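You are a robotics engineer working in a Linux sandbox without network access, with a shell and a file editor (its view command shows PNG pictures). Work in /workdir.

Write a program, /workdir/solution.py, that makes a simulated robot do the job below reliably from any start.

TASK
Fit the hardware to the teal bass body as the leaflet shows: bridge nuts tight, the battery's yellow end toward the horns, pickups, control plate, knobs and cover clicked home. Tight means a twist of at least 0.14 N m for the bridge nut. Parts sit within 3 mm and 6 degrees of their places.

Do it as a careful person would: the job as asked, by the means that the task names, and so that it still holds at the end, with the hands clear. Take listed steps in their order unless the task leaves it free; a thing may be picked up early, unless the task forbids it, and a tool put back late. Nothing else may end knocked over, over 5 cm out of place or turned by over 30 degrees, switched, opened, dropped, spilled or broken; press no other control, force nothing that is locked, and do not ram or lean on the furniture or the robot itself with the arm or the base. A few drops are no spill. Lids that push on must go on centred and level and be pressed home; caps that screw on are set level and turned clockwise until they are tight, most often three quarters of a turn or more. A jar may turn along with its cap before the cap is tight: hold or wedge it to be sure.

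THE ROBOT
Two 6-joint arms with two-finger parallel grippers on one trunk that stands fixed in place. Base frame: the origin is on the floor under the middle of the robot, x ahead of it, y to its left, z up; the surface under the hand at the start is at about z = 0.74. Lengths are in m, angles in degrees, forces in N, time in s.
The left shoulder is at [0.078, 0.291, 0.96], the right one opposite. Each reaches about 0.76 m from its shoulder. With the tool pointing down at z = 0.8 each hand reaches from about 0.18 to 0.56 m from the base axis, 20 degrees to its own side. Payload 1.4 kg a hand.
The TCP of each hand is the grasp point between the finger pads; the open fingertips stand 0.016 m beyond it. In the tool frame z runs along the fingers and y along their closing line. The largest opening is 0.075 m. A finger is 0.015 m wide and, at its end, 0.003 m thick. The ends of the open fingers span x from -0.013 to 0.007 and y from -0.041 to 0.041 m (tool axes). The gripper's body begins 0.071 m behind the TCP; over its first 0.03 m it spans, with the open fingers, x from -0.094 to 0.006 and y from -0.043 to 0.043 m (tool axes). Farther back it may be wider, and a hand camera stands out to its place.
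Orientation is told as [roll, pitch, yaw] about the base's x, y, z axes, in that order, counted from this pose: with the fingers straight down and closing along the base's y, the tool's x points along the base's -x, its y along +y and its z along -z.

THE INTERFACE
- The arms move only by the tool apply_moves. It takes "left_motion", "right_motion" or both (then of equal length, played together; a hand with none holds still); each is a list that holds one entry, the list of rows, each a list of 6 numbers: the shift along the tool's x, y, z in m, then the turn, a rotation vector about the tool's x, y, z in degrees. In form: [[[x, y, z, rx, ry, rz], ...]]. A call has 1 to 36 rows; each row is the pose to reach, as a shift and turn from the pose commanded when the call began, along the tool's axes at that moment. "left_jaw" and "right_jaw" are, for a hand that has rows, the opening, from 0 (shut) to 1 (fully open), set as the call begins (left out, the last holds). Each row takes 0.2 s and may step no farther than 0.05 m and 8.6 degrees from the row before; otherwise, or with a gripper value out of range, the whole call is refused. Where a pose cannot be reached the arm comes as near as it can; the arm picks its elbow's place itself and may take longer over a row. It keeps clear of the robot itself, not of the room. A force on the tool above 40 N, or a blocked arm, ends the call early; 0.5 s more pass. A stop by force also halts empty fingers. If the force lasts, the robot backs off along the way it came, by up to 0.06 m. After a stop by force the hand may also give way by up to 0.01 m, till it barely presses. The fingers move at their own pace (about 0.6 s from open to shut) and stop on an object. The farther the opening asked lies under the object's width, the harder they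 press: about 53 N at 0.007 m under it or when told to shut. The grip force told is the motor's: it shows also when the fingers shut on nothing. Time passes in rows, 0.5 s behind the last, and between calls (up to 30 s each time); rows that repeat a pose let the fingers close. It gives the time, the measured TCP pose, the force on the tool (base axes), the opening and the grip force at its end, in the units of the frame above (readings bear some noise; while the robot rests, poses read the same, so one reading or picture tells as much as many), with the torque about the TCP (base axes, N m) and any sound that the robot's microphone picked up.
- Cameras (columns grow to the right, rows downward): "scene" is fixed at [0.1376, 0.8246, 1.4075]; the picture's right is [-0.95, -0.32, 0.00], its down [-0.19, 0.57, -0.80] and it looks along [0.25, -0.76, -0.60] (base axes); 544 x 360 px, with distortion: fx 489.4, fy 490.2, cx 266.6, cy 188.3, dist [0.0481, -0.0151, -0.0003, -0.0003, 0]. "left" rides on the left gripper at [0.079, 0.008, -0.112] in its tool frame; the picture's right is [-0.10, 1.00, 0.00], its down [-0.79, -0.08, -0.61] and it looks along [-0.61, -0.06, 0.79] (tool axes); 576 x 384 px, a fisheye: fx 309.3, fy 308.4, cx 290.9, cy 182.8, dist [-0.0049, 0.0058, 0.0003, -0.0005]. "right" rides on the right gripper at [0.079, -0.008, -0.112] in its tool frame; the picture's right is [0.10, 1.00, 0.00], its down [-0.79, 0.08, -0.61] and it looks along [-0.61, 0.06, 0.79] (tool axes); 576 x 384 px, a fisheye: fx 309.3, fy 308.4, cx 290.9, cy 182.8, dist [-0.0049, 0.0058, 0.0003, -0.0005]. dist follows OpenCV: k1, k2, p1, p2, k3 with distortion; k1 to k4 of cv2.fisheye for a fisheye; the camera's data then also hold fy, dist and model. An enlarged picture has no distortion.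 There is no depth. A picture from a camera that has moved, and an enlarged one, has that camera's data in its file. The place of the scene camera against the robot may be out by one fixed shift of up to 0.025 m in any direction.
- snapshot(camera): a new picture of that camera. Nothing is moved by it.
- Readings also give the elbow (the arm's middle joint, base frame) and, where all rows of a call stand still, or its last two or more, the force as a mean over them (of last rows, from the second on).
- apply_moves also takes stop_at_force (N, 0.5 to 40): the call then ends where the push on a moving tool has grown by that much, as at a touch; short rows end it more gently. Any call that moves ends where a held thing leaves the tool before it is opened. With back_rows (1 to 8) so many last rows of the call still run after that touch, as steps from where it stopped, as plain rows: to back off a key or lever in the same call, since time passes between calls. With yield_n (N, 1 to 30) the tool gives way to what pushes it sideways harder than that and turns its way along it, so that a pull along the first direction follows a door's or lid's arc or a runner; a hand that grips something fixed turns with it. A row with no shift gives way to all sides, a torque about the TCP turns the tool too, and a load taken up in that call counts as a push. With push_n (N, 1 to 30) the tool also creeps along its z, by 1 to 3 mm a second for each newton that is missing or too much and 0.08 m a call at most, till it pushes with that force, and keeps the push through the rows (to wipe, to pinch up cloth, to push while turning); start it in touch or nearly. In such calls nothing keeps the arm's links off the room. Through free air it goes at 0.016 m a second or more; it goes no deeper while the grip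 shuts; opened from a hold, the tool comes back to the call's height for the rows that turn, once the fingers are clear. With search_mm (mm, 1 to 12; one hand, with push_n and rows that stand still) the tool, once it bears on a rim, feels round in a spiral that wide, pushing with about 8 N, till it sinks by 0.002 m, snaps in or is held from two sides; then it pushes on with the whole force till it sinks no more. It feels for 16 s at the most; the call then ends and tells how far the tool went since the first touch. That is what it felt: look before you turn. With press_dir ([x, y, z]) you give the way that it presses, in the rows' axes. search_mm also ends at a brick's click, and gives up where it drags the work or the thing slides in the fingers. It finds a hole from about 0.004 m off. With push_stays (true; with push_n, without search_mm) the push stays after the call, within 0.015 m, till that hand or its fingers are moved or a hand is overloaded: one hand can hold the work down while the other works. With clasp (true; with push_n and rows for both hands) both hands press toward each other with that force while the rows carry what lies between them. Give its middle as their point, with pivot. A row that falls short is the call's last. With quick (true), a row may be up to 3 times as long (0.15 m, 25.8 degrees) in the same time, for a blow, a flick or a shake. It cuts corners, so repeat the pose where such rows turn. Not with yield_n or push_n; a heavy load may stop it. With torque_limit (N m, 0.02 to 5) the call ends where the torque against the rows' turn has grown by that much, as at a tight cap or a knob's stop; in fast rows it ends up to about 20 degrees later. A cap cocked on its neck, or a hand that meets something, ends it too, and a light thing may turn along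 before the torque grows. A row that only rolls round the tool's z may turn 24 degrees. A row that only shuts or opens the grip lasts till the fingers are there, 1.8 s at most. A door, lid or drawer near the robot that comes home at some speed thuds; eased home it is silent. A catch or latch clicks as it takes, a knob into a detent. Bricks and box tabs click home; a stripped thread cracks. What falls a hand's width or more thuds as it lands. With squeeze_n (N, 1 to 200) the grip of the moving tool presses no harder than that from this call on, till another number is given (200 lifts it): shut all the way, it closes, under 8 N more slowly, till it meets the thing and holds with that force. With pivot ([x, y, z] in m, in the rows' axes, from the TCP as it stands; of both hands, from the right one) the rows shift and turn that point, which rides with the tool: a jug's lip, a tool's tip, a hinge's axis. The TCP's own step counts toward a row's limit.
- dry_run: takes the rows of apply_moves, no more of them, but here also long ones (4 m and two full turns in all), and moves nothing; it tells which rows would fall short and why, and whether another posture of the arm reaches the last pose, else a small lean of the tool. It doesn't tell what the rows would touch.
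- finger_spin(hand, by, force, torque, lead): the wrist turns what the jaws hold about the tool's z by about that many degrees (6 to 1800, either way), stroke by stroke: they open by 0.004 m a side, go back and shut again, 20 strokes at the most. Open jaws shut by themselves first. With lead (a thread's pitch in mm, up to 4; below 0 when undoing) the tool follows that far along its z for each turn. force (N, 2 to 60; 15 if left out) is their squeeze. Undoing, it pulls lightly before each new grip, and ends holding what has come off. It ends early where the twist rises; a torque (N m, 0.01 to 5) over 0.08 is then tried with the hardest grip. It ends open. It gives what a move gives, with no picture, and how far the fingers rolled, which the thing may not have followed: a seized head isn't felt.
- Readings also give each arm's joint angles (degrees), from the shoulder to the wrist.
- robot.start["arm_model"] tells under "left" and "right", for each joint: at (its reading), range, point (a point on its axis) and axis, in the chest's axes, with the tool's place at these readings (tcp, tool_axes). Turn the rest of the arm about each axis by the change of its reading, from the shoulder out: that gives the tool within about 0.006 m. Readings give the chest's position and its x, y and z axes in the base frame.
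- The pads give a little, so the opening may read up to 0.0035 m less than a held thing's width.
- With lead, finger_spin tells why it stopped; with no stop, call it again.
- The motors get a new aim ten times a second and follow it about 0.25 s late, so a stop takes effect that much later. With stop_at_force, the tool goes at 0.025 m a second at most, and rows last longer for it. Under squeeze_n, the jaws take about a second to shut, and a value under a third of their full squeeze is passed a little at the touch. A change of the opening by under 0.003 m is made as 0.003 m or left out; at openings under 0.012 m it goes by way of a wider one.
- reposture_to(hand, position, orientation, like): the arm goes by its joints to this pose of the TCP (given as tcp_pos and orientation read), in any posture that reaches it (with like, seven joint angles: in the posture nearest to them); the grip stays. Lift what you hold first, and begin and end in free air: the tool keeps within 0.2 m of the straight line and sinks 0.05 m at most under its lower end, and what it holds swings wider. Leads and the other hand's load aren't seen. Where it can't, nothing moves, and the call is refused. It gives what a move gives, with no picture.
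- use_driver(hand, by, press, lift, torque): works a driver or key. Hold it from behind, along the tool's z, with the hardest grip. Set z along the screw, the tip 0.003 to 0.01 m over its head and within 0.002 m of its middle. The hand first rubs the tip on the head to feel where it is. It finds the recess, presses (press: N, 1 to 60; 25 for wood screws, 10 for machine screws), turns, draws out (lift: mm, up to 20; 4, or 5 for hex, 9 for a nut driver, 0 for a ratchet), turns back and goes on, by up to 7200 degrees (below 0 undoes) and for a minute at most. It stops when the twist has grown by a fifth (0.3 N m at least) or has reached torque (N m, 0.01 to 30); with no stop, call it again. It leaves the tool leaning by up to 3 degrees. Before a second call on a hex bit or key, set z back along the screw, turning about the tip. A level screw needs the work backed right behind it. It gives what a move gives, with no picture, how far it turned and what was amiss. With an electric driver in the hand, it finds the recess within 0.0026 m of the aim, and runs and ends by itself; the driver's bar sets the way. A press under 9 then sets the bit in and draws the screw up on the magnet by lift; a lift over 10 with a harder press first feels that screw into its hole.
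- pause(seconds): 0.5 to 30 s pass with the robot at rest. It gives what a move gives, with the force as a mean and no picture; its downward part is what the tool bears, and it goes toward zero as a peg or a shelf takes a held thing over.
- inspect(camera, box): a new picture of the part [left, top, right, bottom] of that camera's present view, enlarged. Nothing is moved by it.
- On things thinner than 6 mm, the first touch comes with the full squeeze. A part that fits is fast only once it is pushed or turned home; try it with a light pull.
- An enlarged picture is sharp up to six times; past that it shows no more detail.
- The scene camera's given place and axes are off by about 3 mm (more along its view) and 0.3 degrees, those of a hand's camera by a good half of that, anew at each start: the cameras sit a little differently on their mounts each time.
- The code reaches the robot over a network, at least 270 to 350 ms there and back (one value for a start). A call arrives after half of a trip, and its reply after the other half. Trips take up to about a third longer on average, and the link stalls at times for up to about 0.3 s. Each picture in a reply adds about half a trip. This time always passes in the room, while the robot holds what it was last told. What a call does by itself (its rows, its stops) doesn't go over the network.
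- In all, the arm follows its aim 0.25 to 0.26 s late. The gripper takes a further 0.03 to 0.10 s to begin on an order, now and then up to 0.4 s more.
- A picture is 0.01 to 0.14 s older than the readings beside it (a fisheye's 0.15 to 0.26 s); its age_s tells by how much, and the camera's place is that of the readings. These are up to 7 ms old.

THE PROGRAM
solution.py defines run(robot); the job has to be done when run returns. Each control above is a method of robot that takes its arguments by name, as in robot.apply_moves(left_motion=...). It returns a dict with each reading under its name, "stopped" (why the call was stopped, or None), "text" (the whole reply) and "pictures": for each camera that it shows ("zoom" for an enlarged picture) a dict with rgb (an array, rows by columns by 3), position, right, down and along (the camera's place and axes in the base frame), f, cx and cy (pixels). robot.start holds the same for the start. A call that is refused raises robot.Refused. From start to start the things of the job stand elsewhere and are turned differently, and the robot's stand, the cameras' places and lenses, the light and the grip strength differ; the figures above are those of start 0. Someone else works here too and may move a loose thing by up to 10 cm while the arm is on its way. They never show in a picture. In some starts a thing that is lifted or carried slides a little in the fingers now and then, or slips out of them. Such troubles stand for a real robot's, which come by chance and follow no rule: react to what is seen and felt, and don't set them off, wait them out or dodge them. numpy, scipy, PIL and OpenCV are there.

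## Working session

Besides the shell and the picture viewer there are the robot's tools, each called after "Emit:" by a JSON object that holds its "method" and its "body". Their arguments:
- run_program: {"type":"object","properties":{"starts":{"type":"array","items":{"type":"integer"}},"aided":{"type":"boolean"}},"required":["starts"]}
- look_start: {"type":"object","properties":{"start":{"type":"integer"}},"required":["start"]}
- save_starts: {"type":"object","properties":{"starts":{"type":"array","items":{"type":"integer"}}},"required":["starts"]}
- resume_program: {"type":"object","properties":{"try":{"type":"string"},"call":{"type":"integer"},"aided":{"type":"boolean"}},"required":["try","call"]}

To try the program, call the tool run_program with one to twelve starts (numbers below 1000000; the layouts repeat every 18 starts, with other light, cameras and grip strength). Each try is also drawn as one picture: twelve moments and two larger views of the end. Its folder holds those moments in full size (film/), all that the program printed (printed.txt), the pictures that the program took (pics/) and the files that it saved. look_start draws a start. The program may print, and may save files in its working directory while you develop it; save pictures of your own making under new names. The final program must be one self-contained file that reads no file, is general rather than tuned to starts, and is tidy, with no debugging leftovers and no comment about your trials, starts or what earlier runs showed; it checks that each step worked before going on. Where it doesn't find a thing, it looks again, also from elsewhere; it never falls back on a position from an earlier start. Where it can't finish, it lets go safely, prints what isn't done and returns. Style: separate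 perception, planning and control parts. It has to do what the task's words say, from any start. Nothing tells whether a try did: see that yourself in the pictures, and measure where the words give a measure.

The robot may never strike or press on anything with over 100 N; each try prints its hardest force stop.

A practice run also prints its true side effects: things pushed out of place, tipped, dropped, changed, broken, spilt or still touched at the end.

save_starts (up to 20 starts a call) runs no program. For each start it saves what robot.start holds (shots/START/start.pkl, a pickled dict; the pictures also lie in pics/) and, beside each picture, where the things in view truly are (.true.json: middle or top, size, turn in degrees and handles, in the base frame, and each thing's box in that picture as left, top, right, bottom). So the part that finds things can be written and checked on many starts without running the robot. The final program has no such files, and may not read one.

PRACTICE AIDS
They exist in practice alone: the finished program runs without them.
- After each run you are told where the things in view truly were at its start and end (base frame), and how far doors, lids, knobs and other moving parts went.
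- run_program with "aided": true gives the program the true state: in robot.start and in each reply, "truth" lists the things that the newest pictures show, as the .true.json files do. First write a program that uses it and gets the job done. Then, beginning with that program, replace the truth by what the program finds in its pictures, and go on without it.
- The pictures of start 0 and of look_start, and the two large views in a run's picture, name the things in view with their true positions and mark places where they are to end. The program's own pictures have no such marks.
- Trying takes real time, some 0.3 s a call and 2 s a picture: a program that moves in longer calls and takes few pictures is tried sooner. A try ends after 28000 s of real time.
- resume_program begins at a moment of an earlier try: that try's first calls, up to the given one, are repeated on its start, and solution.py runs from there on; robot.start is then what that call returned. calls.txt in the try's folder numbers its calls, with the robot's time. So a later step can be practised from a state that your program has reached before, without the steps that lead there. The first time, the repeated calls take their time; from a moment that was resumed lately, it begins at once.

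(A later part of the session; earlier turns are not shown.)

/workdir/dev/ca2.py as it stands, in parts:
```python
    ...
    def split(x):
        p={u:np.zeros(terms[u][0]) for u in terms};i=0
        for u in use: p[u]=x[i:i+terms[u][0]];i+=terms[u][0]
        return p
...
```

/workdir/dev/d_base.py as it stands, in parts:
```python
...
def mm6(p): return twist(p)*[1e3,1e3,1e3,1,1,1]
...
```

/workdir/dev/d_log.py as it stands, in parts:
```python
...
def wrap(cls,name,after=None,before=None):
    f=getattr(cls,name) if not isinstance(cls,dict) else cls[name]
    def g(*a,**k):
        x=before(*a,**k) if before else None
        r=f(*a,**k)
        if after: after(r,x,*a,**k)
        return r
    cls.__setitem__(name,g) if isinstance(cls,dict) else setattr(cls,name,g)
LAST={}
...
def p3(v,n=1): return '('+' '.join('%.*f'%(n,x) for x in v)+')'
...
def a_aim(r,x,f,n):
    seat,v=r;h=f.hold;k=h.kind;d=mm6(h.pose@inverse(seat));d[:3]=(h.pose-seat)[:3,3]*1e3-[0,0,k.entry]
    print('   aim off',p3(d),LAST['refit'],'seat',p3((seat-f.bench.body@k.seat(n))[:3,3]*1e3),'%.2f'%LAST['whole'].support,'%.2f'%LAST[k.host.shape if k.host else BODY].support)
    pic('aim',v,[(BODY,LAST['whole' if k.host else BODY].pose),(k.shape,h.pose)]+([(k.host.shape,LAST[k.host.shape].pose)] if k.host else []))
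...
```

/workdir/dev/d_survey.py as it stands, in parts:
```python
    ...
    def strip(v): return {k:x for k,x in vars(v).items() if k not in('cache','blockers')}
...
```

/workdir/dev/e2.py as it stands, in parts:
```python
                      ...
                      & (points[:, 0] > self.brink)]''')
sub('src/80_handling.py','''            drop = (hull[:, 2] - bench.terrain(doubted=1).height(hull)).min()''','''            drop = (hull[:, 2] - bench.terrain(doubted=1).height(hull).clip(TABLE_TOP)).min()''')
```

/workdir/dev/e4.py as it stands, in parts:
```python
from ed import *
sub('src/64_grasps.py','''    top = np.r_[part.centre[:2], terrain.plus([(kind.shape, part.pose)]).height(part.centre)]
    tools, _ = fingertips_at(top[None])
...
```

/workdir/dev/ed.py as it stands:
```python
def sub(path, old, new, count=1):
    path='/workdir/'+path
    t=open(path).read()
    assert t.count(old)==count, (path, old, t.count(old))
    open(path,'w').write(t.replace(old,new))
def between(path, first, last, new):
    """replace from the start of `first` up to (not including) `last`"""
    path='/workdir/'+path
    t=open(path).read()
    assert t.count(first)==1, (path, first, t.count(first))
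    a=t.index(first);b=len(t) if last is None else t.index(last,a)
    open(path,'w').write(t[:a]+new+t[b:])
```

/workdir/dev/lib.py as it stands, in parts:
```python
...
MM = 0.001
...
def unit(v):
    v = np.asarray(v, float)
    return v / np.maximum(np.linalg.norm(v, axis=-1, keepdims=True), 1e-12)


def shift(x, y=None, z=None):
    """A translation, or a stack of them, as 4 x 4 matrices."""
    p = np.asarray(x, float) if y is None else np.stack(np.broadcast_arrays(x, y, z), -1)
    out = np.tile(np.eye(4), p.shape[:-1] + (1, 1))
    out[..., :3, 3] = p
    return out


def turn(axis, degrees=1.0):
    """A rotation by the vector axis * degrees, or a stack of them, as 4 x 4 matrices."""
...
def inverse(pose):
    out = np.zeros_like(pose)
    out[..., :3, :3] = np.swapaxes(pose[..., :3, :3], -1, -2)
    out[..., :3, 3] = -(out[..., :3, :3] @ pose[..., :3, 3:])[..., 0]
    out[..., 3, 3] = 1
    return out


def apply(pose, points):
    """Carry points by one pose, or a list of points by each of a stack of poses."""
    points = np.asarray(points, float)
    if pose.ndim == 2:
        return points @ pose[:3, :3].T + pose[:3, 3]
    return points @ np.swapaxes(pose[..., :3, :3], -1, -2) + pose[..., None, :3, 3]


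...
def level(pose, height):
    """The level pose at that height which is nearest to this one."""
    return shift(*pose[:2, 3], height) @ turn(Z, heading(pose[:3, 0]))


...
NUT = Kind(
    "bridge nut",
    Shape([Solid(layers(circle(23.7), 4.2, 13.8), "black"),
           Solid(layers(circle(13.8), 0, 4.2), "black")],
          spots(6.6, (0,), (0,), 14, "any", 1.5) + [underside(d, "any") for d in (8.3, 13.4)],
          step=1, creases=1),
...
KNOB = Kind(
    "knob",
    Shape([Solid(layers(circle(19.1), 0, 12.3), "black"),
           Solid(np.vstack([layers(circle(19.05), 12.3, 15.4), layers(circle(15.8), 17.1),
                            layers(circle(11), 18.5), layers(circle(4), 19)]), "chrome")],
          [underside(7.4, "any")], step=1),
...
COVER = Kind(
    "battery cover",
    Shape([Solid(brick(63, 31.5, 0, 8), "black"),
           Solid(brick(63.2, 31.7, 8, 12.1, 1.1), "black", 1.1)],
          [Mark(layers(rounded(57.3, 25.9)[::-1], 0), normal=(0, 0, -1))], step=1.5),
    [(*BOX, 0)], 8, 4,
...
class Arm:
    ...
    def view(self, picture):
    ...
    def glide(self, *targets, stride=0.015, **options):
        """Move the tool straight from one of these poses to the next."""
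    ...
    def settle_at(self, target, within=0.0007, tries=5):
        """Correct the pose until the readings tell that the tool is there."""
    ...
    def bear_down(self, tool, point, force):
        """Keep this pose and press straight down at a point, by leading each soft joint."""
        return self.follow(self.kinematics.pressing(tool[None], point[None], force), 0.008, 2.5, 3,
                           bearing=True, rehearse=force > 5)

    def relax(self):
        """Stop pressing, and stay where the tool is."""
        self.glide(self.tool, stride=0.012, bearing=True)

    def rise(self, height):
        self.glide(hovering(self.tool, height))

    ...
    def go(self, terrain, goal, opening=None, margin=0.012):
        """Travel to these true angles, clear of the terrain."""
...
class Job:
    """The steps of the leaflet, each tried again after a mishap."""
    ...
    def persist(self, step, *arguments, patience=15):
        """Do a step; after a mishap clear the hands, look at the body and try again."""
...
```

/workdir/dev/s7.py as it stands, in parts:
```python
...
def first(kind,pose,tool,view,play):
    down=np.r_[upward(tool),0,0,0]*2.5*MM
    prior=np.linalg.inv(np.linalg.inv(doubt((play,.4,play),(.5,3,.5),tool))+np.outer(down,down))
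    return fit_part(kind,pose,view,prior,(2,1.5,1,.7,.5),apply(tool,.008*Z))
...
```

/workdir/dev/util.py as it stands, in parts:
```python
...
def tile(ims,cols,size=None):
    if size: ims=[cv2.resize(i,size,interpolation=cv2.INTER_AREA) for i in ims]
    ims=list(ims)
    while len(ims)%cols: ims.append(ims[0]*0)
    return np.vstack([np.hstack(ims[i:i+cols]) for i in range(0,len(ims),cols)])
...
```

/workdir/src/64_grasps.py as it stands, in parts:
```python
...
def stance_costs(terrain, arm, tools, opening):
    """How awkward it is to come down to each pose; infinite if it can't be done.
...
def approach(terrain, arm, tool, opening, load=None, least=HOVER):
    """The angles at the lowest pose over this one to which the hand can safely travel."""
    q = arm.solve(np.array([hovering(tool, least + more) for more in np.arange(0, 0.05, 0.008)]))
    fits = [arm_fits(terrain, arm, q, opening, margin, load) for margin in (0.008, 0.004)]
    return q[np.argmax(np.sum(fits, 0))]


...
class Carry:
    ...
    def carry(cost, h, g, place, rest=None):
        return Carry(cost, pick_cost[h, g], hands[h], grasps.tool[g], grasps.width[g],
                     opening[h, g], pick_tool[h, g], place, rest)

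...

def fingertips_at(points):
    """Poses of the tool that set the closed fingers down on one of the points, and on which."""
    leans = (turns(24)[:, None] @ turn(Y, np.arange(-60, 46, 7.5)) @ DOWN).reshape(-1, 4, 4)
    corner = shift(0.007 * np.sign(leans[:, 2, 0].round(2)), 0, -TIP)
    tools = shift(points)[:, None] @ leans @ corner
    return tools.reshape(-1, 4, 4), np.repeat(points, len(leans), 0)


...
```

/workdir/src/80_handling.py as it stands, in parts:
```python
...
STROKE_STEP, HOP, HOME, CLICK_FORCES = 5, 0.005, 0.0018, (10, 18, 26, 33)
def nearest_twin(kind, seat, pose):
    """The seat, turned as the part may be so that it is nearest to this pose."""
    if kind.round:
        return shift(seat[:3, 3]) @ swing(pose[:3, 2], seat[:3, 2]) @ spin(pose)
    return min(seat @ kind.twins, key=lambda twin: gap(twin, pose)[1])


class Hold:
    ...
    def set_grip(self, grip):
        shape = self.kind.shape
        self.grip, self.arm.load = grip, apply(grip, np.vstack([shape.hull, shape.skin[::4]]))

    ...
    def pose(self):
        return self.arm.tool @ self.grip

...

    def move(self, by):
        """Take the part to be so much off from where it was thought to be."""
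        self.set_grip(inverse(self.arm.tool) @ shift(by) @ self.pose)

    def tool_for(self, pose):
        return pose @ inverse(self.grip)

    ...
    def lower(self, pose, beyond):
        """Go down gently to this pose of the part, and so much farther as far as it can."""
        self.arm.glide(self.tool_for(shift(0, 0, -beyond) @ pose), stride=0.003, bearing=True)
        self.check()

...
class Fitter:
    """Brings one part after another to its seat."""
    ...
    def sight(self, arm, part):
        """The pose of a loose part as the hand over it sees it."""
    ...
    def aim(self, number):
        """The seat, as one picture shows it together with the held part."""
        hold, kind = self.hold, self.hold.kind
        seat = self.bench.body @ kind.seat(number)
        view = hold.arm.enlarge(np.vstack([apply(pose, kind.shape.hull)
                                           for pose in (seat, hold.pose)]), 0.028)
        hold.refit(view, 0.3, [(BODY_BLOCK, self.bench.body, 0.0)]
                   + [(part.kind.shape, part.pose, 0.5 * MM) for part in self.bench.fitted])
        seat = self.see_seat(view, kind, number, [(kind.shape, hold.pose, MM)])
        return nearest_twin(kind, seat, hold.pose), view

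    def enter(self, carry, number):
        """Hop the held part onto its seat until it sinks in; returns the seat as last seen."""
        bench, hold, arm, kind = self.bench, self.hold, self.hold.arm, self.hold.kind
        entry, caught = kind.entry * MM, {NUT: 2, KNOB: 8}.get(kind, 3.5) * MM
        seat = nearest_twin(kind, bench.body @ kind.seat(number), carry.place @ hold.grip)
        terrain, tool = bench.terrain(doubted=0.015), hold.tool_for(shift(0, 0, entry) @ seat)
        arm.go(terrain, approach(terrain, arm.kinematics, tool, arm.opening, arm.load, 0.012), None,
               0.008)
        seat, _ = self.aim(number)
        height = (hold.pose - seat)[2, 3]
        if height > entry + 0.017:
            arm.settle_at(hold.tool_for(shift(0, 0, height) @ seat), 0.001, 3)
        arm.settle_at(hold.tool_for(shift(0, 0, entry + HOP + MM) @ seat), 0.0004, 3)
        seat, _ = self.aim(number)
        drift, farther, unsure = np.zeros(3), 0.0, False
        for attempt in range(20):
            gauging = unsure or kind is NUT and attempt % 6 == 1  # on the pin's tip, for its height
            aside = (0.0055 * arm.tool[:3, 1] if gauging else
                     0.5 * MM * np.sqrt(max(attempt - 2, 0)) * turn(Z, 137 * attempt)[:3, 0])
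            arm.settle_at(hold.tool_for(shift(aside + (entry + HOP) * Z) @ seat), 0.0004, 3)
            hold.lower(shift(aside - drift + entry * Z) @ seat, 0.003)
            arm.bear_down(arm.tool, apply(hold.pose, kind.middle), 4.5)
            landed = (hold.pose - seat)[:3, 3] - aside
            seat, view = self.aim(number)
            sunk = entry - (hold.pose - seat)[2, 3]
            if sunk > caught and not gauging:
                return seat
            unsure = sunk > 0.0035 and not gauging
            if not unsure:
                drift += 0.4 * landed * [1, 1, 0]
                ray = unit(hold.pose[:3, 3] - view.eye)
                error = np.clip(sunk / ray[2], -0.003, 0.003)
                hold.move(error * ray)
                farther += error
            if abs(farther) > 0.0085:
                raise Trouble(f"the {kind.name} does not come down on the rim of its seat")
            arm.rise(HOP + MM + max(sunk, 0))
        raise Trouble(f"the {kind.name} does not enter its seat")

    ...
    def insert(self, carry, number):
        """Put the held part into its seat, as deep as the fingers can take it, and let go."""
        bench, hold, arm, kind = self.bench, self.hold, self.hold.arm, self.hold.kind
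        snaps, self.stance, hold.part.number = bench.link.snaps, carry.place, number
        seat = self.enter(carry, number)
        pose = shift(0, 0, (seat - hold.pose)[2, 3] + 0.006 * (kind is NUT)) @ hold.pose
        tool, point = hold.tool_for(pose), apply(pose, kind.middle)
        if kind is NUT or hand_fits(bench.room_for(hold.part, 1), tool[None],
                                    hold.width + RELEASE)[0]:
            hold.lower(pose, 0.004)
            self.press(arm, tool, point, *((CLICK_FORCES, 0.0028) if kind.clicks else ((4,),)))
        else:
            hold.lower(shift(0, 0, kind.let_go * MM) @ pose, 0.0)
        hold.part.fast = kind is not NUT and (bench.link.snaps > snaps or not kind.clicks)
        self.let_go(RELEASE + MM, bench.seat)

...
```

View /tmp/a.png

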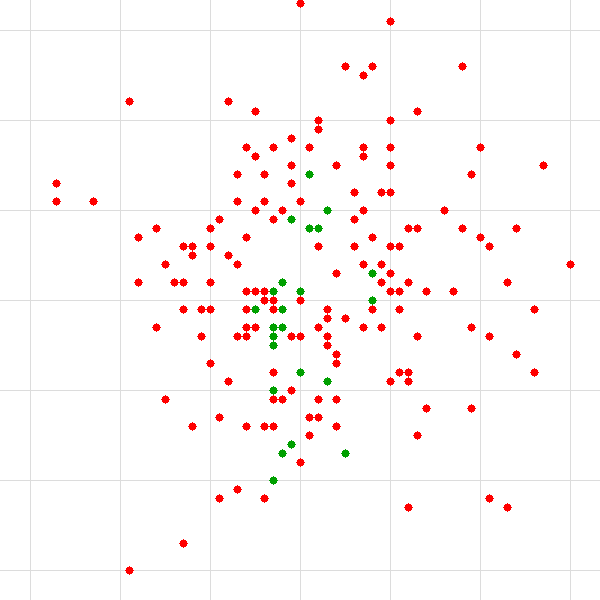

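```bash
cd /workdir; cat > dev/s10.py <<'EOF'
import glob,re,collections,sys,numpy as np,cv2
K=sys.argv[1]
np.set_printoptions(suppress=True,precision=1,linewidth=200)
for f in sorted(glob.glob('runs/04[1-9]_*/log.txt')+glob.glob('runs/0[5-9]*_*/log.txt')):
    kind=None;rows=[];pl=''
    for l in open(f):
        if l.startswith('=='): kind=l[3:].rsplit(' ',1)[0];rows=[]
        if l.startswith('  plan'): pl=' '.join(l.split()[2:])
        if l.startswith('   aim') and kind==K:
            rows.append([float(x) for x in re.search(r'off \(([^)]*)\)',l).group(1).split()])
        if l.startswith('   bear') and rows: bear=l.strip()
        if rows and (l.startswith('  measure') or 'TROUBLE' in l):
            r=np.array(rows[2:])
            if len(r): print(f[5:17],pl[:36],'|',len(r),r[:4,2],'last',r[-1,:3],'!'*('TROUBLE' in l), l.split()[2] if 'measure' in l else '')
            rows=[]
EOF
python3 dev/s10.py "battery cover"
```

```text
041_start48/ left c1.7 r1.2 w32 o42 15>15 | 3 [-2.6 -1.4 -8.5] last [ 0.2  0.8 -8.5]  0.8
041_start49/ right c5.7 r1.9 w63 o74 -30>-30 | 24 [-0.9 -0.3 -0.6 -0.5] last [-1.2 -1.4 -0.4] ! 
041_start49/ right c6.2 r2.0 w32 o42 -29>-30 | 2 [-0.7 -7.1] last [-0.3  0.1 -7.1]  -0.2
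041_start51/ right c2.0 r1.4 w32 o42 -14>-15 | 14 [-1.8  0.4 -0.  -1. ] last [-0.1 -1.6 -5.3]  -0.3
041_start62/ right c3.8 r2.1 w32 o42 -8>-23 | 3 [-0.6 -0.3 -6.4] last [-0.3 -2.  -6.4]  0.7
044_start52/ left c2.0 r1.2 w32 o42 15>15 | 11 [-1.2 -0.4 -1.2 -1.2] last [ 0.   0.1 -7.6]  1.7
044_start53/ right c6.0 r2.0 w32 o42 -30>-30 | 3 [-0.3 -0.1 -7.1] last [-0.  -0.8 -7.1]  -0.2
044_start54/ left c1.7 r1.1 w32 o42 15>15 | 3 [-0.9 -1.1 -7.6] last [ 0.3  1.  -7.6]  3.2
044_start68/ right c4.2 r2.1 w63 o74 6>-8 | 3 [-0.1 -0.4 -6.5] last [-0.5 -0.1 -6.5]  1.5
044_start69/ right c2.0 r1.4 w32 o42 -14>-15 | 9 [-0.6 -0.6 -0.3 -0.1] last [-0.3 -0.3 -6.5]  -0.0
045_start58/ left c1.5 r1.1 w32 o42 15>15 | 1 [-6.8] last [-0.3 -0.4 -6.8]  1.4
045_start59/ left c5.7 r1.9 w63 o74 -22>-22 | 3 [-0.2 -0.1 -7.2] last [ 0.8  0.3 -7.2]  1.1
045_start64/ right c5.6 r2.1 w63 o74 -23>-22 | 5 [ 0.7  0.6 -0.1 -0. ] last [ 0.3 -0.9 -6.6]  -0.2
045_start86/ right c2.5 r1.9 w32 o42 0>-15 | 11 [-0.   0.1 -0.8 -0.3] last [-0.2 -1.7 -6.3]  -0.5
045_start97/ right c2.6 r1.9 w32 o42 2>-15 | 2 [-0.9 -6.5] last [-0.3 -1.  -6.5]  0.8
046_start56/ left c1.6 r1.3 w32 o42 -7>-7 | 1 [-7.9] last [ 0.5 -1.7 -7.9]  0.2
046_start57/ left c1.9 r1.2 w32 o42 15>15 | 1 [-7.9] last [ 0.1  0.8 -7.9]  8.1
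046_start60/ right c1.6 r1.4 w32 o42 -8>-7 | 17 [0.2 0.7 0.3 1.2] last [-0.1  0.9 -7.7]  -0.1
046_start73/ right c7.8 r2.1 w63 o74 -30>-30 | 2 [-0.4 -8.1] last [ 0.8 -0.  -8.1]  -0.1
046_start76/ left c1.5 r1.1 w32 o42 15>15 | 2 [-2.1 -5.3] last [ 0.1  1.4 -5.3]  1.3
047_start115 right c2.5 r1.8 w32 o42 2>-15 | 3 [-2.9 -1.2 -6.5] last [-0.2  0.2 -6.5]  0.6
047_start116 right c1.9 r1.2 w32 o42 -15>-15 | 17 [-1.6 -1.   0.5 -2.7] last [ 2.6 -0.1 -1. ] ! 
047_start116 right c2.0 r1.2 w32 o42 22>22 | 4 [-2.   0.6  0.2 -8.2] last [-0.3 -0.5 -8.2]  -0.1
047_start122 right c3.1 r2.6 w32 o42 -1>-15 | 3 [-3.5 -1.5 -6.9] last [-0.2 -0.1 -6.9]  -0.4
047_start78/ right c1.6 r1.4 w32 o42 -8>-7 | 17 [-1.2 -0.8 -0.5 -0. ] last [ 1.3 -0.4 -1.1] ! 
047_start78/ right c3.1 r1.4 w63 o74 -8>-8 | 20 [-1.6 -1.7  1.6 -0.2] last [0.2 2.  0.2] ! 
047_start78/ right c5.9 r1.3 w32 o42 -15>-15 | 2 [-1.7 -4.9] last [-0.3 -0.3 -4.9]  -0.4
047_start81/ right c4.1 r2.0 w32 o42 -23>-23 | 7 [ 0.3  0.1 -0.6 -0.2] last [-0.2 -0.3 -6.7]  -0.2
```

```bash
cd /workdir; grep -h "CHECKPOINT inventory" runs/047_*/log.txt; grep -l "" runs/047_*/log.txt; cat dev/build.py dev/ed.py; sed -n 1,400p runs/047_start78/log.txt | grep -n -B12 -A8 "TROUBLE \[345\|TROUBLE \[1013" | cut -c1-200
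```

```text
CHECKPOINT inventory call 130 t 447.6
CHECKPOINT inventory call 121 t 386.1
CHECKPOINT inventory call 123 t 363.3
CHECKPOINT inventory call 138 t 436.1
CHECKPOINT inventory call 109 t 416.5
CHECKPOINT inventory call 116 t 391.8
runs/047_start115/log.txt
runs/047_start116/log.txt
runs/047_start122/log.txt
runs/047_start78/log.txt
runs/047_start81/log.txt
runs/047_start94/log.txt
import glob,sys
parts=sorted(glob.glob('/workdir/src/*.py'))
text=''.join(open(p).read() for p in parts).rstrip()+'\n'
open('/workdir/dev/lib.py','w').write(text)
if len(sys.argv)>1:
    extra='' if sys.argv[1]=='final' else '\n\n'+''.join(open(f'/workdir/dev/{a}').read() for a in sys.argv[1:])
    open('/workdir/solution.py','w').write(text+extra)
def sub(path, old, new, count=1):
    path='/workdir/'+path
    t=open(path).read()
    assert t.count(old)==count, (path, old, t.count(old))
    open(path,'w').write(t.replace(old,new))
def between(path, first, last, new):
    """replace from the start of `first` up to (not including) `last`"""
    path='/workdir/'+path
    t=open(path).read()
    assert t.count(first)==1, (path, first, t.count(first))
    a=t.index(first);b=len(t) if last is None else t.index(last,a)
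    open(path,'w').write(t[:a]+new+t[b:])
73-  measure [300|662] -0.4 col 0.98 [([0.328, -0.089, 0.797], 0)]
74-CHECKPOINT bridge call 301 t 752.6
75-== bridge nut 1
76-  study [309|670] bridge nut (458 370 759) T1 s0.74 n 2 sup 0.70 col 1.00 sure 9.0
77-  plan [309|676] left  c1.8 r1.5 w24 o35 -9>-7 
78-  sight (0.3 3.0 0.3) 0.4 deg sup 0.70
79-  held (0.3 -0.8 -0.6 -0.0 2.9 0.0) 0.74 w22.3
80-   aim off (3.4 3.0 9.2 0.6 0.4 -0.0) held (0.2 -0.6 0.8 -0.1 -0.2 0.1) 0.69 seat (-0.0 0.1 0.1) 0.73 0.80
81-   aim off (-1.8 -0.4 6.4 -0.3 -0.1 0.0) held (0.0 -0.1 -0.1 -0.1 -0.1 0.0) 0.70 seat (1.4 0.8 0.1) 0.71 0.79
82-   aim off (-0.5 -0.3 -5.2 1.2 -1.3 0.0) held (-0.3 -0.5 -0.4 -0.1 2.0 0.0) 0.77 seat (0.4 1.0 -0.3) 0.74 0.82
83-   bear 4 (-1.0 -0.1 -1.8) 0.3 deg F (-1 2 3)
84-  measure [337|707] 6.7 col 0.89 [([0.276, -0.076, 0.816], 0)]
85:  TROUBLE [345|715] the bridge nut is not between the fingers
86-Trying again: the bridge nut is not between the fingers.
87-== bridge nut 1
88-  measure [354|723] 7.3 col 0.86 [([0.275, -0.076, 0.816], 0)]
89-   ! [447|844] stopped in row 6 (left hand): the torque grew by the amount asked; the []
90-   wring [450|846] 0.35 before -0.02 turned 3
91-  measure [455|849] 1.6 col 0.82 [([0.276, -0.076, 0.81], 0)]
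92-CHECKPOINT bridge nut call 456 t 1156.9
93-== bridge nut 0
--
209-   aim off (4.7 -1.3 9.9 0.2 -0.2 -0.0) held (-0.0 -1.4 1.9 0.2 -0.3 -0.2) 0.84 seat (0.0 -0.1 0.3) 0.66 0.66
210-   aim off (-1.3 -0.5 5.1 0.4 -0.3 -0.0) held (0.0 0.3 0.0 0.1 0.0 0.0) 0.84 seat (0.0 -0.3 0.5) 0.60 0.56
211-   aim off (-0.8 0.6 -12.2 -2.1 -1.4 0.0) held (-0.4 -0.1 0.3 0.3 3.1 0.0) 0.63 seat (-1.1 -1.3 0.4) 0.72 0.71
212-   bear 10 (-0.5 0.5 -1.6) 0.2 deg F (2 1 12)
213-   ! [989|1459]  ['heard: snap']
214-   bear 18 (-0.6 -0.2 -3.1) 0.2 deg F (2 2 19)
215-  measure [995|1465] -0.6 col 0.98 [([0.431, -0.032, 0.807], 0)]
216-CHECKPOINT knob call 996 t 2291.0
217-== knob 2
218-  study [1004|1474] knob (613 -295 762) T0 s0.63 n 2 sup 0.66 col 1.00 sure 9.0
219-  plan [1004|1476] right  c2.3 r1.9 w19 o30 15>15 
220-  sight (6.0 -3.6 0.0) 0.4 deg sup 0.68
221:  TROUBLE [1013|1483] a pose is out of reach
222-Trying again: a pose is out of reach.
223-== knob 2
224-  study [1032|1499] knob (604 -301 762) T0 s0.63 n 2 sup 0.62 col 1.00 sure 9.0
225-  plan [1032|1501] right  c3.0 r1.6 w19 o30 -23>-23 
226-  sight (3.0 0.2 0.3) 0.4 deg sup 0.68
227-  held (-0.1 0.3 -0.6 0.1 -0.5 0.0) 0.80 w17.6
228-   aim off (-2.6 0.2 15.7 0.4 -0.9 -0.0) held (0.2 -0.9 0.2 0.1 -0.6 -0.1) 0.78 seat (0.4 -0.4 0.5) 0.72 0.76
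229-   aim off (-0.1 -1.1 4.4 -2.8 1.1 0.0) held (-0.2 0.2 0.7 0.8 2.8 -0.4) 0.67 seat (0.5 -0.2 0.5) 0.72 0.77
```

```bash
cd /workdir/dev; cat > /tmp/e.py <<'EOF'
from ed import *
sub('src/64_grasps.py','''def fingertips_at(points):''','''def hookings(terrain, arm, seat, grip, opening):
    """Ways of the tool that tip the cover over a corner of its box, draw it snug and level it."""
    ways = []
    for x, y in product((1, -1), repeat=2):
        corner, out = MM * np.array([28.6 * x, 13 * y, 0]), MM * np.array([x, y, 0])
        ways.append([seat @ shift(corner + aside * out + height * MM * Z)
                     @ turn([-8 * y, 5 * x, 0], tipped) @ shift(-corner) @ inverse(grip)
                     for aside, height, tipped in ((2.5, 12, 1), (2.5, 3, 1), (-5, 3, 1),
                                                   (-5, 3, 0))])
    costs = stance_costs(terrain, arm, np.array(ways)[:, 0], opening)
    return [ways[k] for k in np.argsort(costs) if np.isfinite(costs[k])]


def fingertips_at(points):''')
between('src/80_handling.py','''    def enter(self, carry, number):''','''        drift, farther, unsure =''','''    def come_to_seat(self, carry, number):
        """Bring the held part close over its seat; returns the seat as seen from there."""
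        bench, hold, arm, kind = self.bench, self.hold, self.hold.arm, self.hold.kind
        seat = nearest_twin(kind, bench.body @ kind.seat(number), carry.place @ hold.grip)
        terrain, entry = bench.terrain(doubted=0.015), kind.entry * MM
        tool = hold.tool_for(shift(0, 0, entry) @ seat)
        arm.go(terrain, approach(terrain, arm.kinematics, tool, arm.opening, arm.load, 0.012), None,
               0.008)
        seat, _ = self.aim(number)
        height = (hold.pose - seat)[2, 3]
        if height > entry + 0.017:
            arm.settle_at(hold.tool_for(shift(0, 0, height) @ seat), 0.001, 3)
        arm.settle_at(hold.tool_for(shift(0, 0, entry + HOP + MM) @ seat), 0.0004, 3)
        return self.aim(number)[0]

    def hook_on(self, seat):
        """Hook the held cover onto its box, by one corner after another; returns the seat."""
        hold, arm, terrain = self.hold, self.hold.arm, self.bench.terrain(doubted=1)
        for attempt in range(8):
            ways = hookings(terrain, arm.kinematics, seat, hold.grip, arm.opening)
            if not ways:
                break
            first, *way = ways[attempt % len(ways)]
            arm.settle_at(first, 0.0007, 3)
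            arm.glide(*way, stride=0.002, sweep=1.5, bearing=True)
            arm.bear_down(hold.tool_for(shift(0, 0, 0.003) @ seat), seat[:3, 3], 4.5)
            seat, _ = self.aim(0)
            if (hold.pose - seat)[2, 3] < 0.0035:
                return seat
            arm.rise(HOP + 0.003)
        return self.hop_in(seat, 0)

    def hop_in(self, seat, number):
        """Hop the held part onto its seat until it sinks in; returns the seat as last seen."""
        hold, arm, kind = self.hold, self.hold.arm, self.hold.kind
        entry, caught = kind.entry * MM, {NUT: 2, KNOB: 8}.get(kind, 3.5) * MM
''')
sub('src/80_handling.py','''        seat = self.enter(carry, number)
''','''        seat = self.come_to_seat(carry, number)
        seat = self.hook_on(seat) if kind is COVER else self.hop_in(seat, number)
''')
EOF
PYTHONPATH=. python3 /tmp/e.py
cat > d_cover.py <<'EOF'

def assemble(job):
    f=job.fitter;b=job.bench;real=Fitter.hook_on
    def many(f,seat):
        for k in range(8):
            ways=hookings(b.terrain(doubted=1),f.hold.arm.kinematics,seat,f.hold.grip,f.hold.arm.opening)
            hold,arm=f.hold,f.hold.arm
            err=np.r_[np.random.default_rng(k).normal(0,(1.,.5)),0]*MM*(k>3)
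            first,*way=[shift(seat[:3,:3]@err)@w for w in ways[k%len(ways)]]
            arm.settle_at(first,0.0007,3);print('corner',k%len(ways),len(ways),p3(err*1e3))
            for w in way:
                arm.glide(w,stride=0.002,sweep=1.5,bearing=True)
                print('     at',p3(mm6(inverse(seat)@hold.pose)),'want',p3(mm6(inverse(seat)@w@hold.grip)))
            arm.bear_down(hold.tool_for(shift(0,0,0.003)@seat),seat[:3,3],4.5)
            print('     at',p3(mm6(inverse(seat)@hold.pose)))
            seat,_=f.aim(0)
            arm.relax();arm.rise(.016-(hold.pose-seat)[2,3]);seat,_=f.aim(0)
        return real(f,seat)
    Fitter.hook_on=many
    job.persist(f.fit,COVER,0)
Job.assemble=assemble
EOF
cd ..; python3 dev/build.py d_base.py d_log.py d_cover.py d_run.py; python3 dev/names.py
```

```text
undefined {}
unused []
unused attrs []
long []
```

Emit:
{"method": "resume_program", "body": {"try": "047_start78", "call": 138, "aided": true}}

```text
start 78: the program ran to its end; ended at 667 s after 126 calls; force stops 0; side effects: none; picture: runs/048_start78/film.png
truly, at the start (base frame, m): bass body middle [0.337, 0.056, 0.782], turned 88.0 degrees; bass bridge middle [0.361, 0.342, 0.757], turned -53.0 degrees; string saddle middle [0.497, 0.372, 0.762], turned -57.0 degrees; string saddle middle [0.553, 0.35, 0.762], turned -29.0 degrees; string saddle middle [0.466, 0.43, 0.747], turned -179.0 degrees; string saddle middle [0.531, 0.267, 0.762], turned -118.0 degrees; bass battery middle [0.51, -0.23, 0.765], turned -88.0 degrees; wide pickup middle [0.259, -0.234, 0.768], turned 105.0 degrees; slim pickup middle [0.266, -0.314, 0.762], turned 138.0 degrees; bridge nut middle [0.458, 0.373, 0.759], turned -68.0 degrees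; bridge nut middle [0.19, 0.383, 0.751], turned 42.0 degrees; control plate middle [0.394, -0.284, 0.77], turned -88.0 degrees; dome knob middle [0.46, -0.248, 0.761], turned -179.0 degrees; dome knob middle [0.353, -0.29, 0.761], turned -99.0 degrees; dome knob middle [0.606, -0.293, 0.761], turned -100.0 degrees; battery cover middle [0.525, -0.302, 0.758], turned -137.0 degrees
truly, at the end (base frame, m): bass body middle [0.337, 0.056, 0.782], turned 88.0 degrees; bass bridge middle [0.361, 0.342, 0.757], turned -53.0 degrees; string saddle middle [0.497, 0.372, 0.762], turned -57.0 degrees; string saddle middle [0.553, 0.35, 0.762], turned -29.0 degrees; string saddle middle [0.466, 0.43, 0.747], turned -179.0 degrees; string saddle middle [0.531, 0.267, 0.762], turned -118.0 degrees; bass battery middle [0.51, -0.23, 0.765], turned -88.0 degrees; wide pickup middle [0.259, -0.234, 0.768], turned 105.0 degrees; slim pickup middle [0.266, -0.314, 0.762], turned 138.0 degrees; bridge nut middle [0.458, 0.373, 0.759], turned -68.0 degrees; bridge nut middle [0.19, 0.383, 0.751], turned 42.0 degrees; control plate middle [0.394, -0.284, 0.77], turned -88.0 degrees; dome knob middle [0.46, -0.248, 0.761], turned -179.0 degrees; dome knob middle [0.353, -0.29, 0.761], turned -99.0 degrees; dome knob middle [0.606, -0.293, 0.761], turned -100.0 degrees; battery cover middle [0.237, -0.014, 0.798], turned -92.0 degrees
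restore 436.1_1806_4456_9788_6300_-4708_8583 /workdir/dev/states/436.1_1806_4455_9788_6298_-4711_8585.pkl 8.0
Not done: wide pickup, slim pickup, bridge, bridge nut, bridge nut, saddle, saddle, saddle, saddle, control plate, knob, knob, knob, battery.
hops 17 [264|197] cpu 17 mem 286
```

```bash
cd /workdir; cut -c1-170 runs/048_start78/log.txt
```

```text
== battery cover 0
  study [145|92] battery cover (532 -305 758) T0 s0.85 n 2 sup 0.82 col 1.00 sure 9.0
  plan [145|93] right  c1.6 r1.4 w32 o42 -8>-7 
  sight (0.2 2.1 0.1) 0.6 deg sup 0.84
  held (-0.1 -0.4 -0.7 0.1 0.7 0.0) 0.83 w30.7
   aim off (1.7 2.6 8.2 0.9 -0.1 0.4) held (0.9 0.1 3.8 -0.2 -1.0 -0.1) 0.67 seat (-0.1 -1.2 -0.1) 0.77 0.77
   aim off (0.6 -1.2 5.8 1.4 0.2 -0.6) held (0.6 -0.3 0.8 0.2 -1.2 0.2) 0.72 seat (-0.7 -1.0 -0.1) 0.81 0.74
corner 0 4 (0.0 -0.0 0.0)
     at (3.0 3.1 8.4 -8.0 4.9 -0.1) want (2.7 2.8 7.3 -8.0 5.0 0.0)
     at (1.0 -3.0 8.0 -7.9 3.8 -0.2) want (-4.8 -4.7 7.3 -8.0 5.0 0.0)
     at (0.7 -2.7 4.5 0.5 -1.5 -0.1) want (-5.0 -5.0 3.0 -0.0 0.0 0.0)
     at (1.3 0.2 -1.7 0.6 -0.5 -0.1)
   aim off (-0.4 3.4 -10.1 -1.3 0.8 0.1) held (-2.3 0.3 0.8 -0.1 1.9 -0.3) 0.73 seat (-0.8 -1.6 -0.2) 0.76 0.77
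   aim off (-0.1 2.5 9.2 -0.8 -0.0 0.3) held (0.3 0.0 0.7 0.0 -0.6 0.1) 0.71 seat (-0.7 -0.8 0.1) 0.76 0.76
corner 1 4 (0.0 0.0 0.0)
     at (-1.2 2.9 6.8 -8.0 -5.0 -0.2) want (-2.7 2.8 7.3 -8.0 -5.0 0.0)
     at (5.6 -5.9 8.4 -8.1 -4.9 -0.3) want (4.8 -4.7 7.3 -8.0 -5.0 0.0)
     at (7.1 -5.9 3.5 -0.2 -0.0 -0.2) want (5.0 -5.0 3.0 0.0 -0.0 -0.0)
     at (6.2 -3.5 3.3 -0.5 -0.9 0.2)
   aim off (4.3 5.3 -3.3 0.8 -0.3 0.6) held (0.1 0.0 -0.4 0.1 -0.1 -0.1) 0.62 seat (-1.2 -0.0 -0.9) 0.71 0.71
   aim off (6.4 10.2 9.0 0.6 -0.9 0.2) held (-0.1 -0.3 -0.7 -0.0 0.9 -0.0) 0.67 seat (-0.5 -0.8 0.1) 0.78 0.78
corner 2 4 (0.0 -0.0 0.0)
     at (1.3 -1.2 8.2 8.4 5.2 0.1) want (2.7 -2.8 7.3 8.0 5.0 -0.0)
     at (-1.2 1.9 7.7 7.5 4.2 0.4) want (-4.8 4.7 7.3 8.0 5.0 -0.0)
     at (-2.3 4.6 4.6 -0.4 -0.5 0.7) want (-5.0 5.0 3.0 0.0 -0.0 -0.0)
     at (-3.0 3.5 4.0 0.6 0.6 0.1)
   aim off (-4.5 -1.6 -3.3 0.3 1.2 0.2) held (0.1 0.2 -0.3 -0.1 -0.5 -0.0) 0.67 seat (0.2 -2.1 -0.3) 0.77 0.78
   aim off (-4.5 -2.9 4.6 0.2 1.4 0.1) held (0.2 -0.0 0.4 -0.0 0.1 0.1) 0.71 seat (-0.2 -1.5 -0.0) 0.79 0.79
corner 3 4 (0.0 -0.0 0.0)
     at (-2.8 1.5 7.5 -8.1 -5.1 -0.2) want (-2.7 2.8 7.3 -8.0 -5.0 0.0)
     at (0.1 -1.2 5.6 -7.5 -4.3 0.2) want (4.8 -4.7 7.3 -8.0 -5.0 0.0)
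     at (3.8 -2.9 4.3 0.4 -0.1 -0.1) want (5.0 -5.0 3.0 0.0 -0.0 0.0)
     at (4.0 -1.9 4.3 -0.5 -0.7 0.3)
   aim off (2.9 2.8 -3.9 2.4 -0.7 0.5) held (0.9 -0.2 1.1 -0.1 -2.0 0.3) 0.69 seat (-1.0 -0.2 -0.9) 0.75 0.76
   aim off (3.1 4.0 8.9 3.2 -1.2 -0.2) held (0.6 0.3 0.0 0.2 -0.3 0.1) 0.68 seat (-0.1 -1.0 0.2) 0.77 0.77
corner 0 4 (-0.7 -0.1 0.0)
     at (1.8 3.1 7.6 -7.8 5.3 -0.1) want (2.0 2.7 7.3 -8.0 5.0 0.0)
     at (-3.7 -3.4 8.4 -7.6 4.6 -0.3) want (-5.5 -4.8 7.3 -8.0 5.0 0.0)
     at (-4.4 -5.3 4.1 -0.2 0.1 -0.3) want (-5.7 -5.1 3.0 0.0 -0.0 -0.0)
     at (-3.3 -2.7 4.2 -0.5 0.5 -0.5)
   aim off (4.1 -3.4 -1.8 -0.2 -0.6 -0.9) held (-0.3 0.5 -1.5 0.4 -0.0 0.0) 0.74 seat (-0.0 -0.0 -0.3) 0.79 0.79
   aim off (3.1 -3.4 8.9 -2.3 -0.3 -0.5) held (-0.3 -0.5 -0.6 -0.1 1.9 -0.3) 0.73 seat (0.5 -0.2 -0.1) 0.79 0.79
corner 1 4 (-0.8 -0.7 0.0)
     at (-3.0 2.8 6.9 -8.2 -5.0 -0.1) want (-3.5 2.1 7.3 -8.0 -5.0 0.0)
     at (0.7 -2.3 5.8 -7.7 -4.5 -0.1) want (4.0 -5.4 7.3 -8.0 -5.0 0.0)
     at (2.3 -4.2 5.3 0.3 0.3 -0.2) want (4.2 -5.7 3.0 0.0 0.0 0.0)
     at (2.4 -2.6 4.8 -0.2 -0.6 -0.0)
   aim off (2.4 2.5 -2.4 0.5 -0.2 0.1) held (0.0 0.3 -0.5 0.1 0.1 -0.1) 0.63 seat (0.5 -0.4 -0.4) 0.78 0.72
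   aim off (-0.0 1.2 6.6 0.5 -0.7 0.4) held (0.2 -0.3 0.4 -0.1 -0.2 0.1) 0.70 seat (1.5 0.2 0.1) 0.75 0.75
corner 2 4 (1.1 0.9 0.0)
     at (-1.8 -2.4 7.0 8.2 -4.9 0.1) want (-1.6 -1.9 7.3 8.0 -5.0 0.0)
     at (3.0 2.3 6.8 7.8 -4.4 0.3) want (5.9 5.6 7.3 8.0 -5.0 0.0)
     at (6.9 5.6 5.1 -0.0 -0.2 0.5) want (6.1 5.9 3.0 0.0 -0.0 -0.0)
     at (5.7 3.4 5.2 0.4 -0.4 0.4)
   body moved (3.8 -1.5 -0.4) 0.73
   aim off (-4.7 6.6 -2.3 0.3 0.8 0.6) held (-0.0 -0.4 -0.3 -0.3 0.2 0.0) 0.64 seat (0.0 0.0 -0.1) 0.73 0.73
   aim off (-2.1 5.1 7.9 -0.2 1.2 0.8) held (0.0 0.1 -0.4 -0.2 -0.4 0.0) 0.65 seat (-1.0 0.5 0.2) 0.77 0.77
corner 3 4 (0.0 0.1 0.0)
     at (1.6 -0.4 6.8 8.1 5.1 -0.0) want (2.7 -2.7 7.3 8.0 5.0 -0.0)
     at (0.5 1.0 7.2 7.2 4.0 0.2) want (-4.8 4.8 7.3 8.0 5.0 -0.0)
     at (1.5 1.5 3.7 -0.8 -1.5 0.2) want (-5.0 5.1 3.0 0.0 0.0 -0.0)
     at (1.4 1.0 -1.1 -0.2 -0.5 -0.1)
   aim off (-0.3 2.3 -9.0 0.7 0.3 -0.3) held (0.1 -0.0 0.4 0.1 0.1 -0.1) 0.79 seat (-1.7 -0.4 -0.2) 0.77 0.78
   aim off (-1.2 0.0 7.9 -0.7 -0.2 0.0) held (-0.2 0.1 -0.5 -0.0 0.9 -0.1) 0.71 seat (0.0 0.0 0.1) 0.76 0.76
   aim off (-0.3 2.2 -8.6 1.7 0.4 -0.3) held (0.3 0.1 0.5 -0.0 -0.8 0.1) 0.80 seat (-0.1 -1.2 -0.3) 0.76 0.77
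   bear 10 (0.2 -0.5 -1.5) 0.1 deg F (-1 -0 11)
   ! [255|191]  ['heard: snap']
   bear 18 (-0.3 -0.7 -2.6) 0.3 deg F (1 2 19)
  measure [261|195] -0.7 col 0.89 [([0.237, -0.014, 0.798], 0)]
CHECKPOINT battery cover call 262 t 659.7
Not done: wide pickup, slim pickup, bridge, bridge nut, bridge nut, saddle, saddle, saddle, saddle, control plate, knob, knob, knob, battery.
```

```bash
cd /workdir/runs/048_start78; ls o_* | head -12; python3 - <<'EOF'
import cv2,numpy as np,glob
fs=['o_003_held.png','o_004_aim.png','o_005_aim.png']
ims=[cv2.imread(f) for f in fs]
out=[]
for im,box in zip(ims,[(110,90,470,500),(170,170,450,490),(170,170,450,490)]):
    c=im[box[1]:box[3],box[0]:box[2]];c=(255*(c/255)**.6).astype(np.uint8)
    out.append(cv2.resize(c,(650,740),interpolation=cv2.INTER_CUBIC))
cv2.imwrite('/tmp/a.png',np.hstack(out))
EOF
```

```text
o_001_study.png
o_002_sight.png
o_003_held.png
o_004_aim.png
o_005_aim.png
o_006_aim.png
o_007_aim.png
o_008_aim.png
o_009_aim.png
o_010_aim.png
o_011_aim.png
o_012_aim.png
```

View /tmp/a.png

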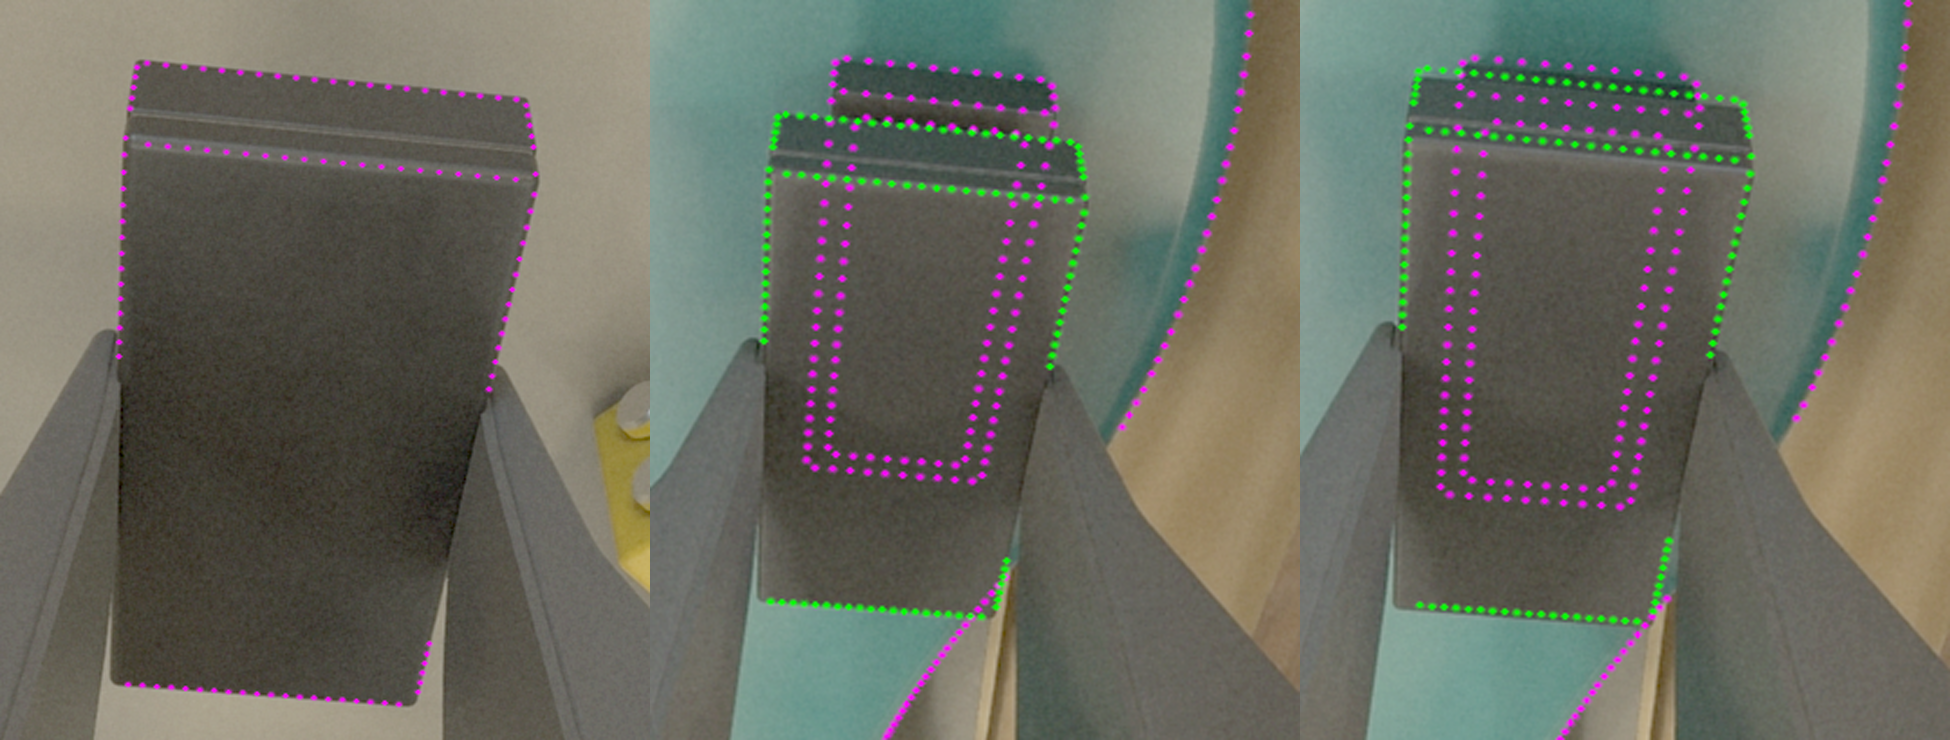

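```bash
cd /workdir/dev; cat > /tmp/e.py <<'EOF'
from ed import *
between('src/64_grasps.py','''def hookings(''','''def fingertips_at(''','''def hooked(seat, corner, aside, height, tipped=1):
    """The cover over its box with a corner tipped down, so far outside and so high (mm)."""
    x, y = corner
    inner = MM * np.array([28.6 * x, 13 * y, 0])
    return (seat @ shift(inner + MM * np.array([aside * x, aside * y, height]))
            @ turn([-8 * y, 5 * x, 0], tipped) @ shift(-inner))


def hooking_corners(terrain, arm, seat, grip, opening):
    """The corners by which the held cover can be hooked on, the easiest first."""
    corners = np.array(list(product((1, -1), repeat=2)))
    costs = stance_costs(terrain, arm, np.array([hooked(seat, corner, 5, 12) for corner in corners])
                         @ inverse(grip), opening)
    return corners[np.argsort(costs)[:np.isfinite(costs).sum()]]


''')
between('src/80_handling.py','''    def hook_on(self, seat):''','''    def hop_in(''','''    def hook_on(self, seat):
        """Tip the held cover over a corner of its box, draw it snug there and lay it level."""
        hold, arm, touching = self.hold, self.hold.arm, 4.4
        corners = hooking_corners(self.bench.terrain(doubted=1), arm.kinematics, seat, hold.grip,
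                                  arm.opening)
        for corner in np.tile(corners, (2, 1)):
            arm.settle_at(hold.tool_for(hooked(seat, corner, 5, 13)), 0.001, 3)
            hold.lower(hooked(seat, corner, 5, touching), 0.007)
            hold.gauge((hooked(seat, corner, 5, touching) - hold.pose)[2, 3], 0.005)
            way = [hold.tool_for(hooked(seat, corner, *step))
                   for step in ((4, 3), (-5, 3), (-5, 3, 0), (-4, -2, 0))]
            arm.glide(*way, stride=0.002, sweep=1.5, bearing=True)
            arm.bear_down(arm.tool, seat[:3, 3], 4.5)
            seat = self.aim(0)
            if (hold.pose - seat)[2, 3] < 0.0035:
                return seat
            arm.rise(HOP + 0.003)
        return self.hop_in(seat, 0)

''')
sub('src/80_handling.py','''    def move(self, by):
        """Take the part to be so much off from where it was thought to be."""
        self.set_grip(inverse(self.arm.tool) @ shift(by) @ self.pose)
''','''    def gauge(self, higher, most):
        """A touch tells that the part is so much higher than thought, along the camera's sight.

        Returns by how much it is taken to be farther from the camera.
        """
        tool = self.arm.tool
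        ray = unit(self.pose[:3, 3] - apply(tool, self.arm.lens.eye))
        farther = np.clip(higher / ray[2], -most, most)
        self.set_grip(inverse(tool) @ shift(farther * ray) @ self.pose)
        return farther
''')
sub('src/80_handling.py','''                ray = unit(hold.pose[:3, 3] - view.eye)
                error = np.clip(sunk / ray[2], -0.003, 0.003)
                hold.move(error * ray)
                farther += error
''','''                farther += hold.gauge(sunk, 0.003)
''')
sub('src/80_handling.py','seat, view = self.aim(number)','seat = self.aim(number)')
sub('src/80_handling.py','seat, _ = self.aim(number)','seat = self.aim(number)')
sub('src/80_handling.py','return self.aim(number)[0]','return self.aim(number)')
sub('src/80_handling.py','return nearest_twin(kind, seat, hold.pose), view','return nearest_twin(kind, seat, hold.pose)')
sub('dev/d_log.py',"seat,v=r;h=f.hold","seat,v=r,LAST['view'];h=f.hold")
EOF
PYTHONPATH=. python3 /tmp/e.py
cat >> d_log.py <<'EOF'
wrap(Hold,'gauge',lambda r,x,h,*a:h.kind is COVER and print('   gauge %.1f'%(r*1e3)))
EOF
cat > d_cover.py <<'EOF'

def assemble(job):
    f=job.fitter;b=job.bench;real=Fitter.hook_on;corners=hooking_corners
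    def many(f,seat):
        for k in range(8):
            globals()['hooking_corners']=lambda *a:np.roll(corners(*a),-k,0)
            print('trial',k)
            seat=real(f,seat);hold,arm=f.hold,f.hold.arm
            if k==7: return seat
            arm.relax();arm.rise(.016-(hold.pose-seat)[2,3]);hold.gauge(.002*(-1)**(k//2),.01);seat=f.aim(0)
    Fitter.hook_on=many
    job.persist(f.fit,COVER,0)
Job.assemble=assemble
EOF
cd ..; python3 dev/build.py d_base.py d_log.py d_cover.py d_run.py; python3 dev/names.py
```

```text
undefined {}
unused []
unused attrs []
long []
```

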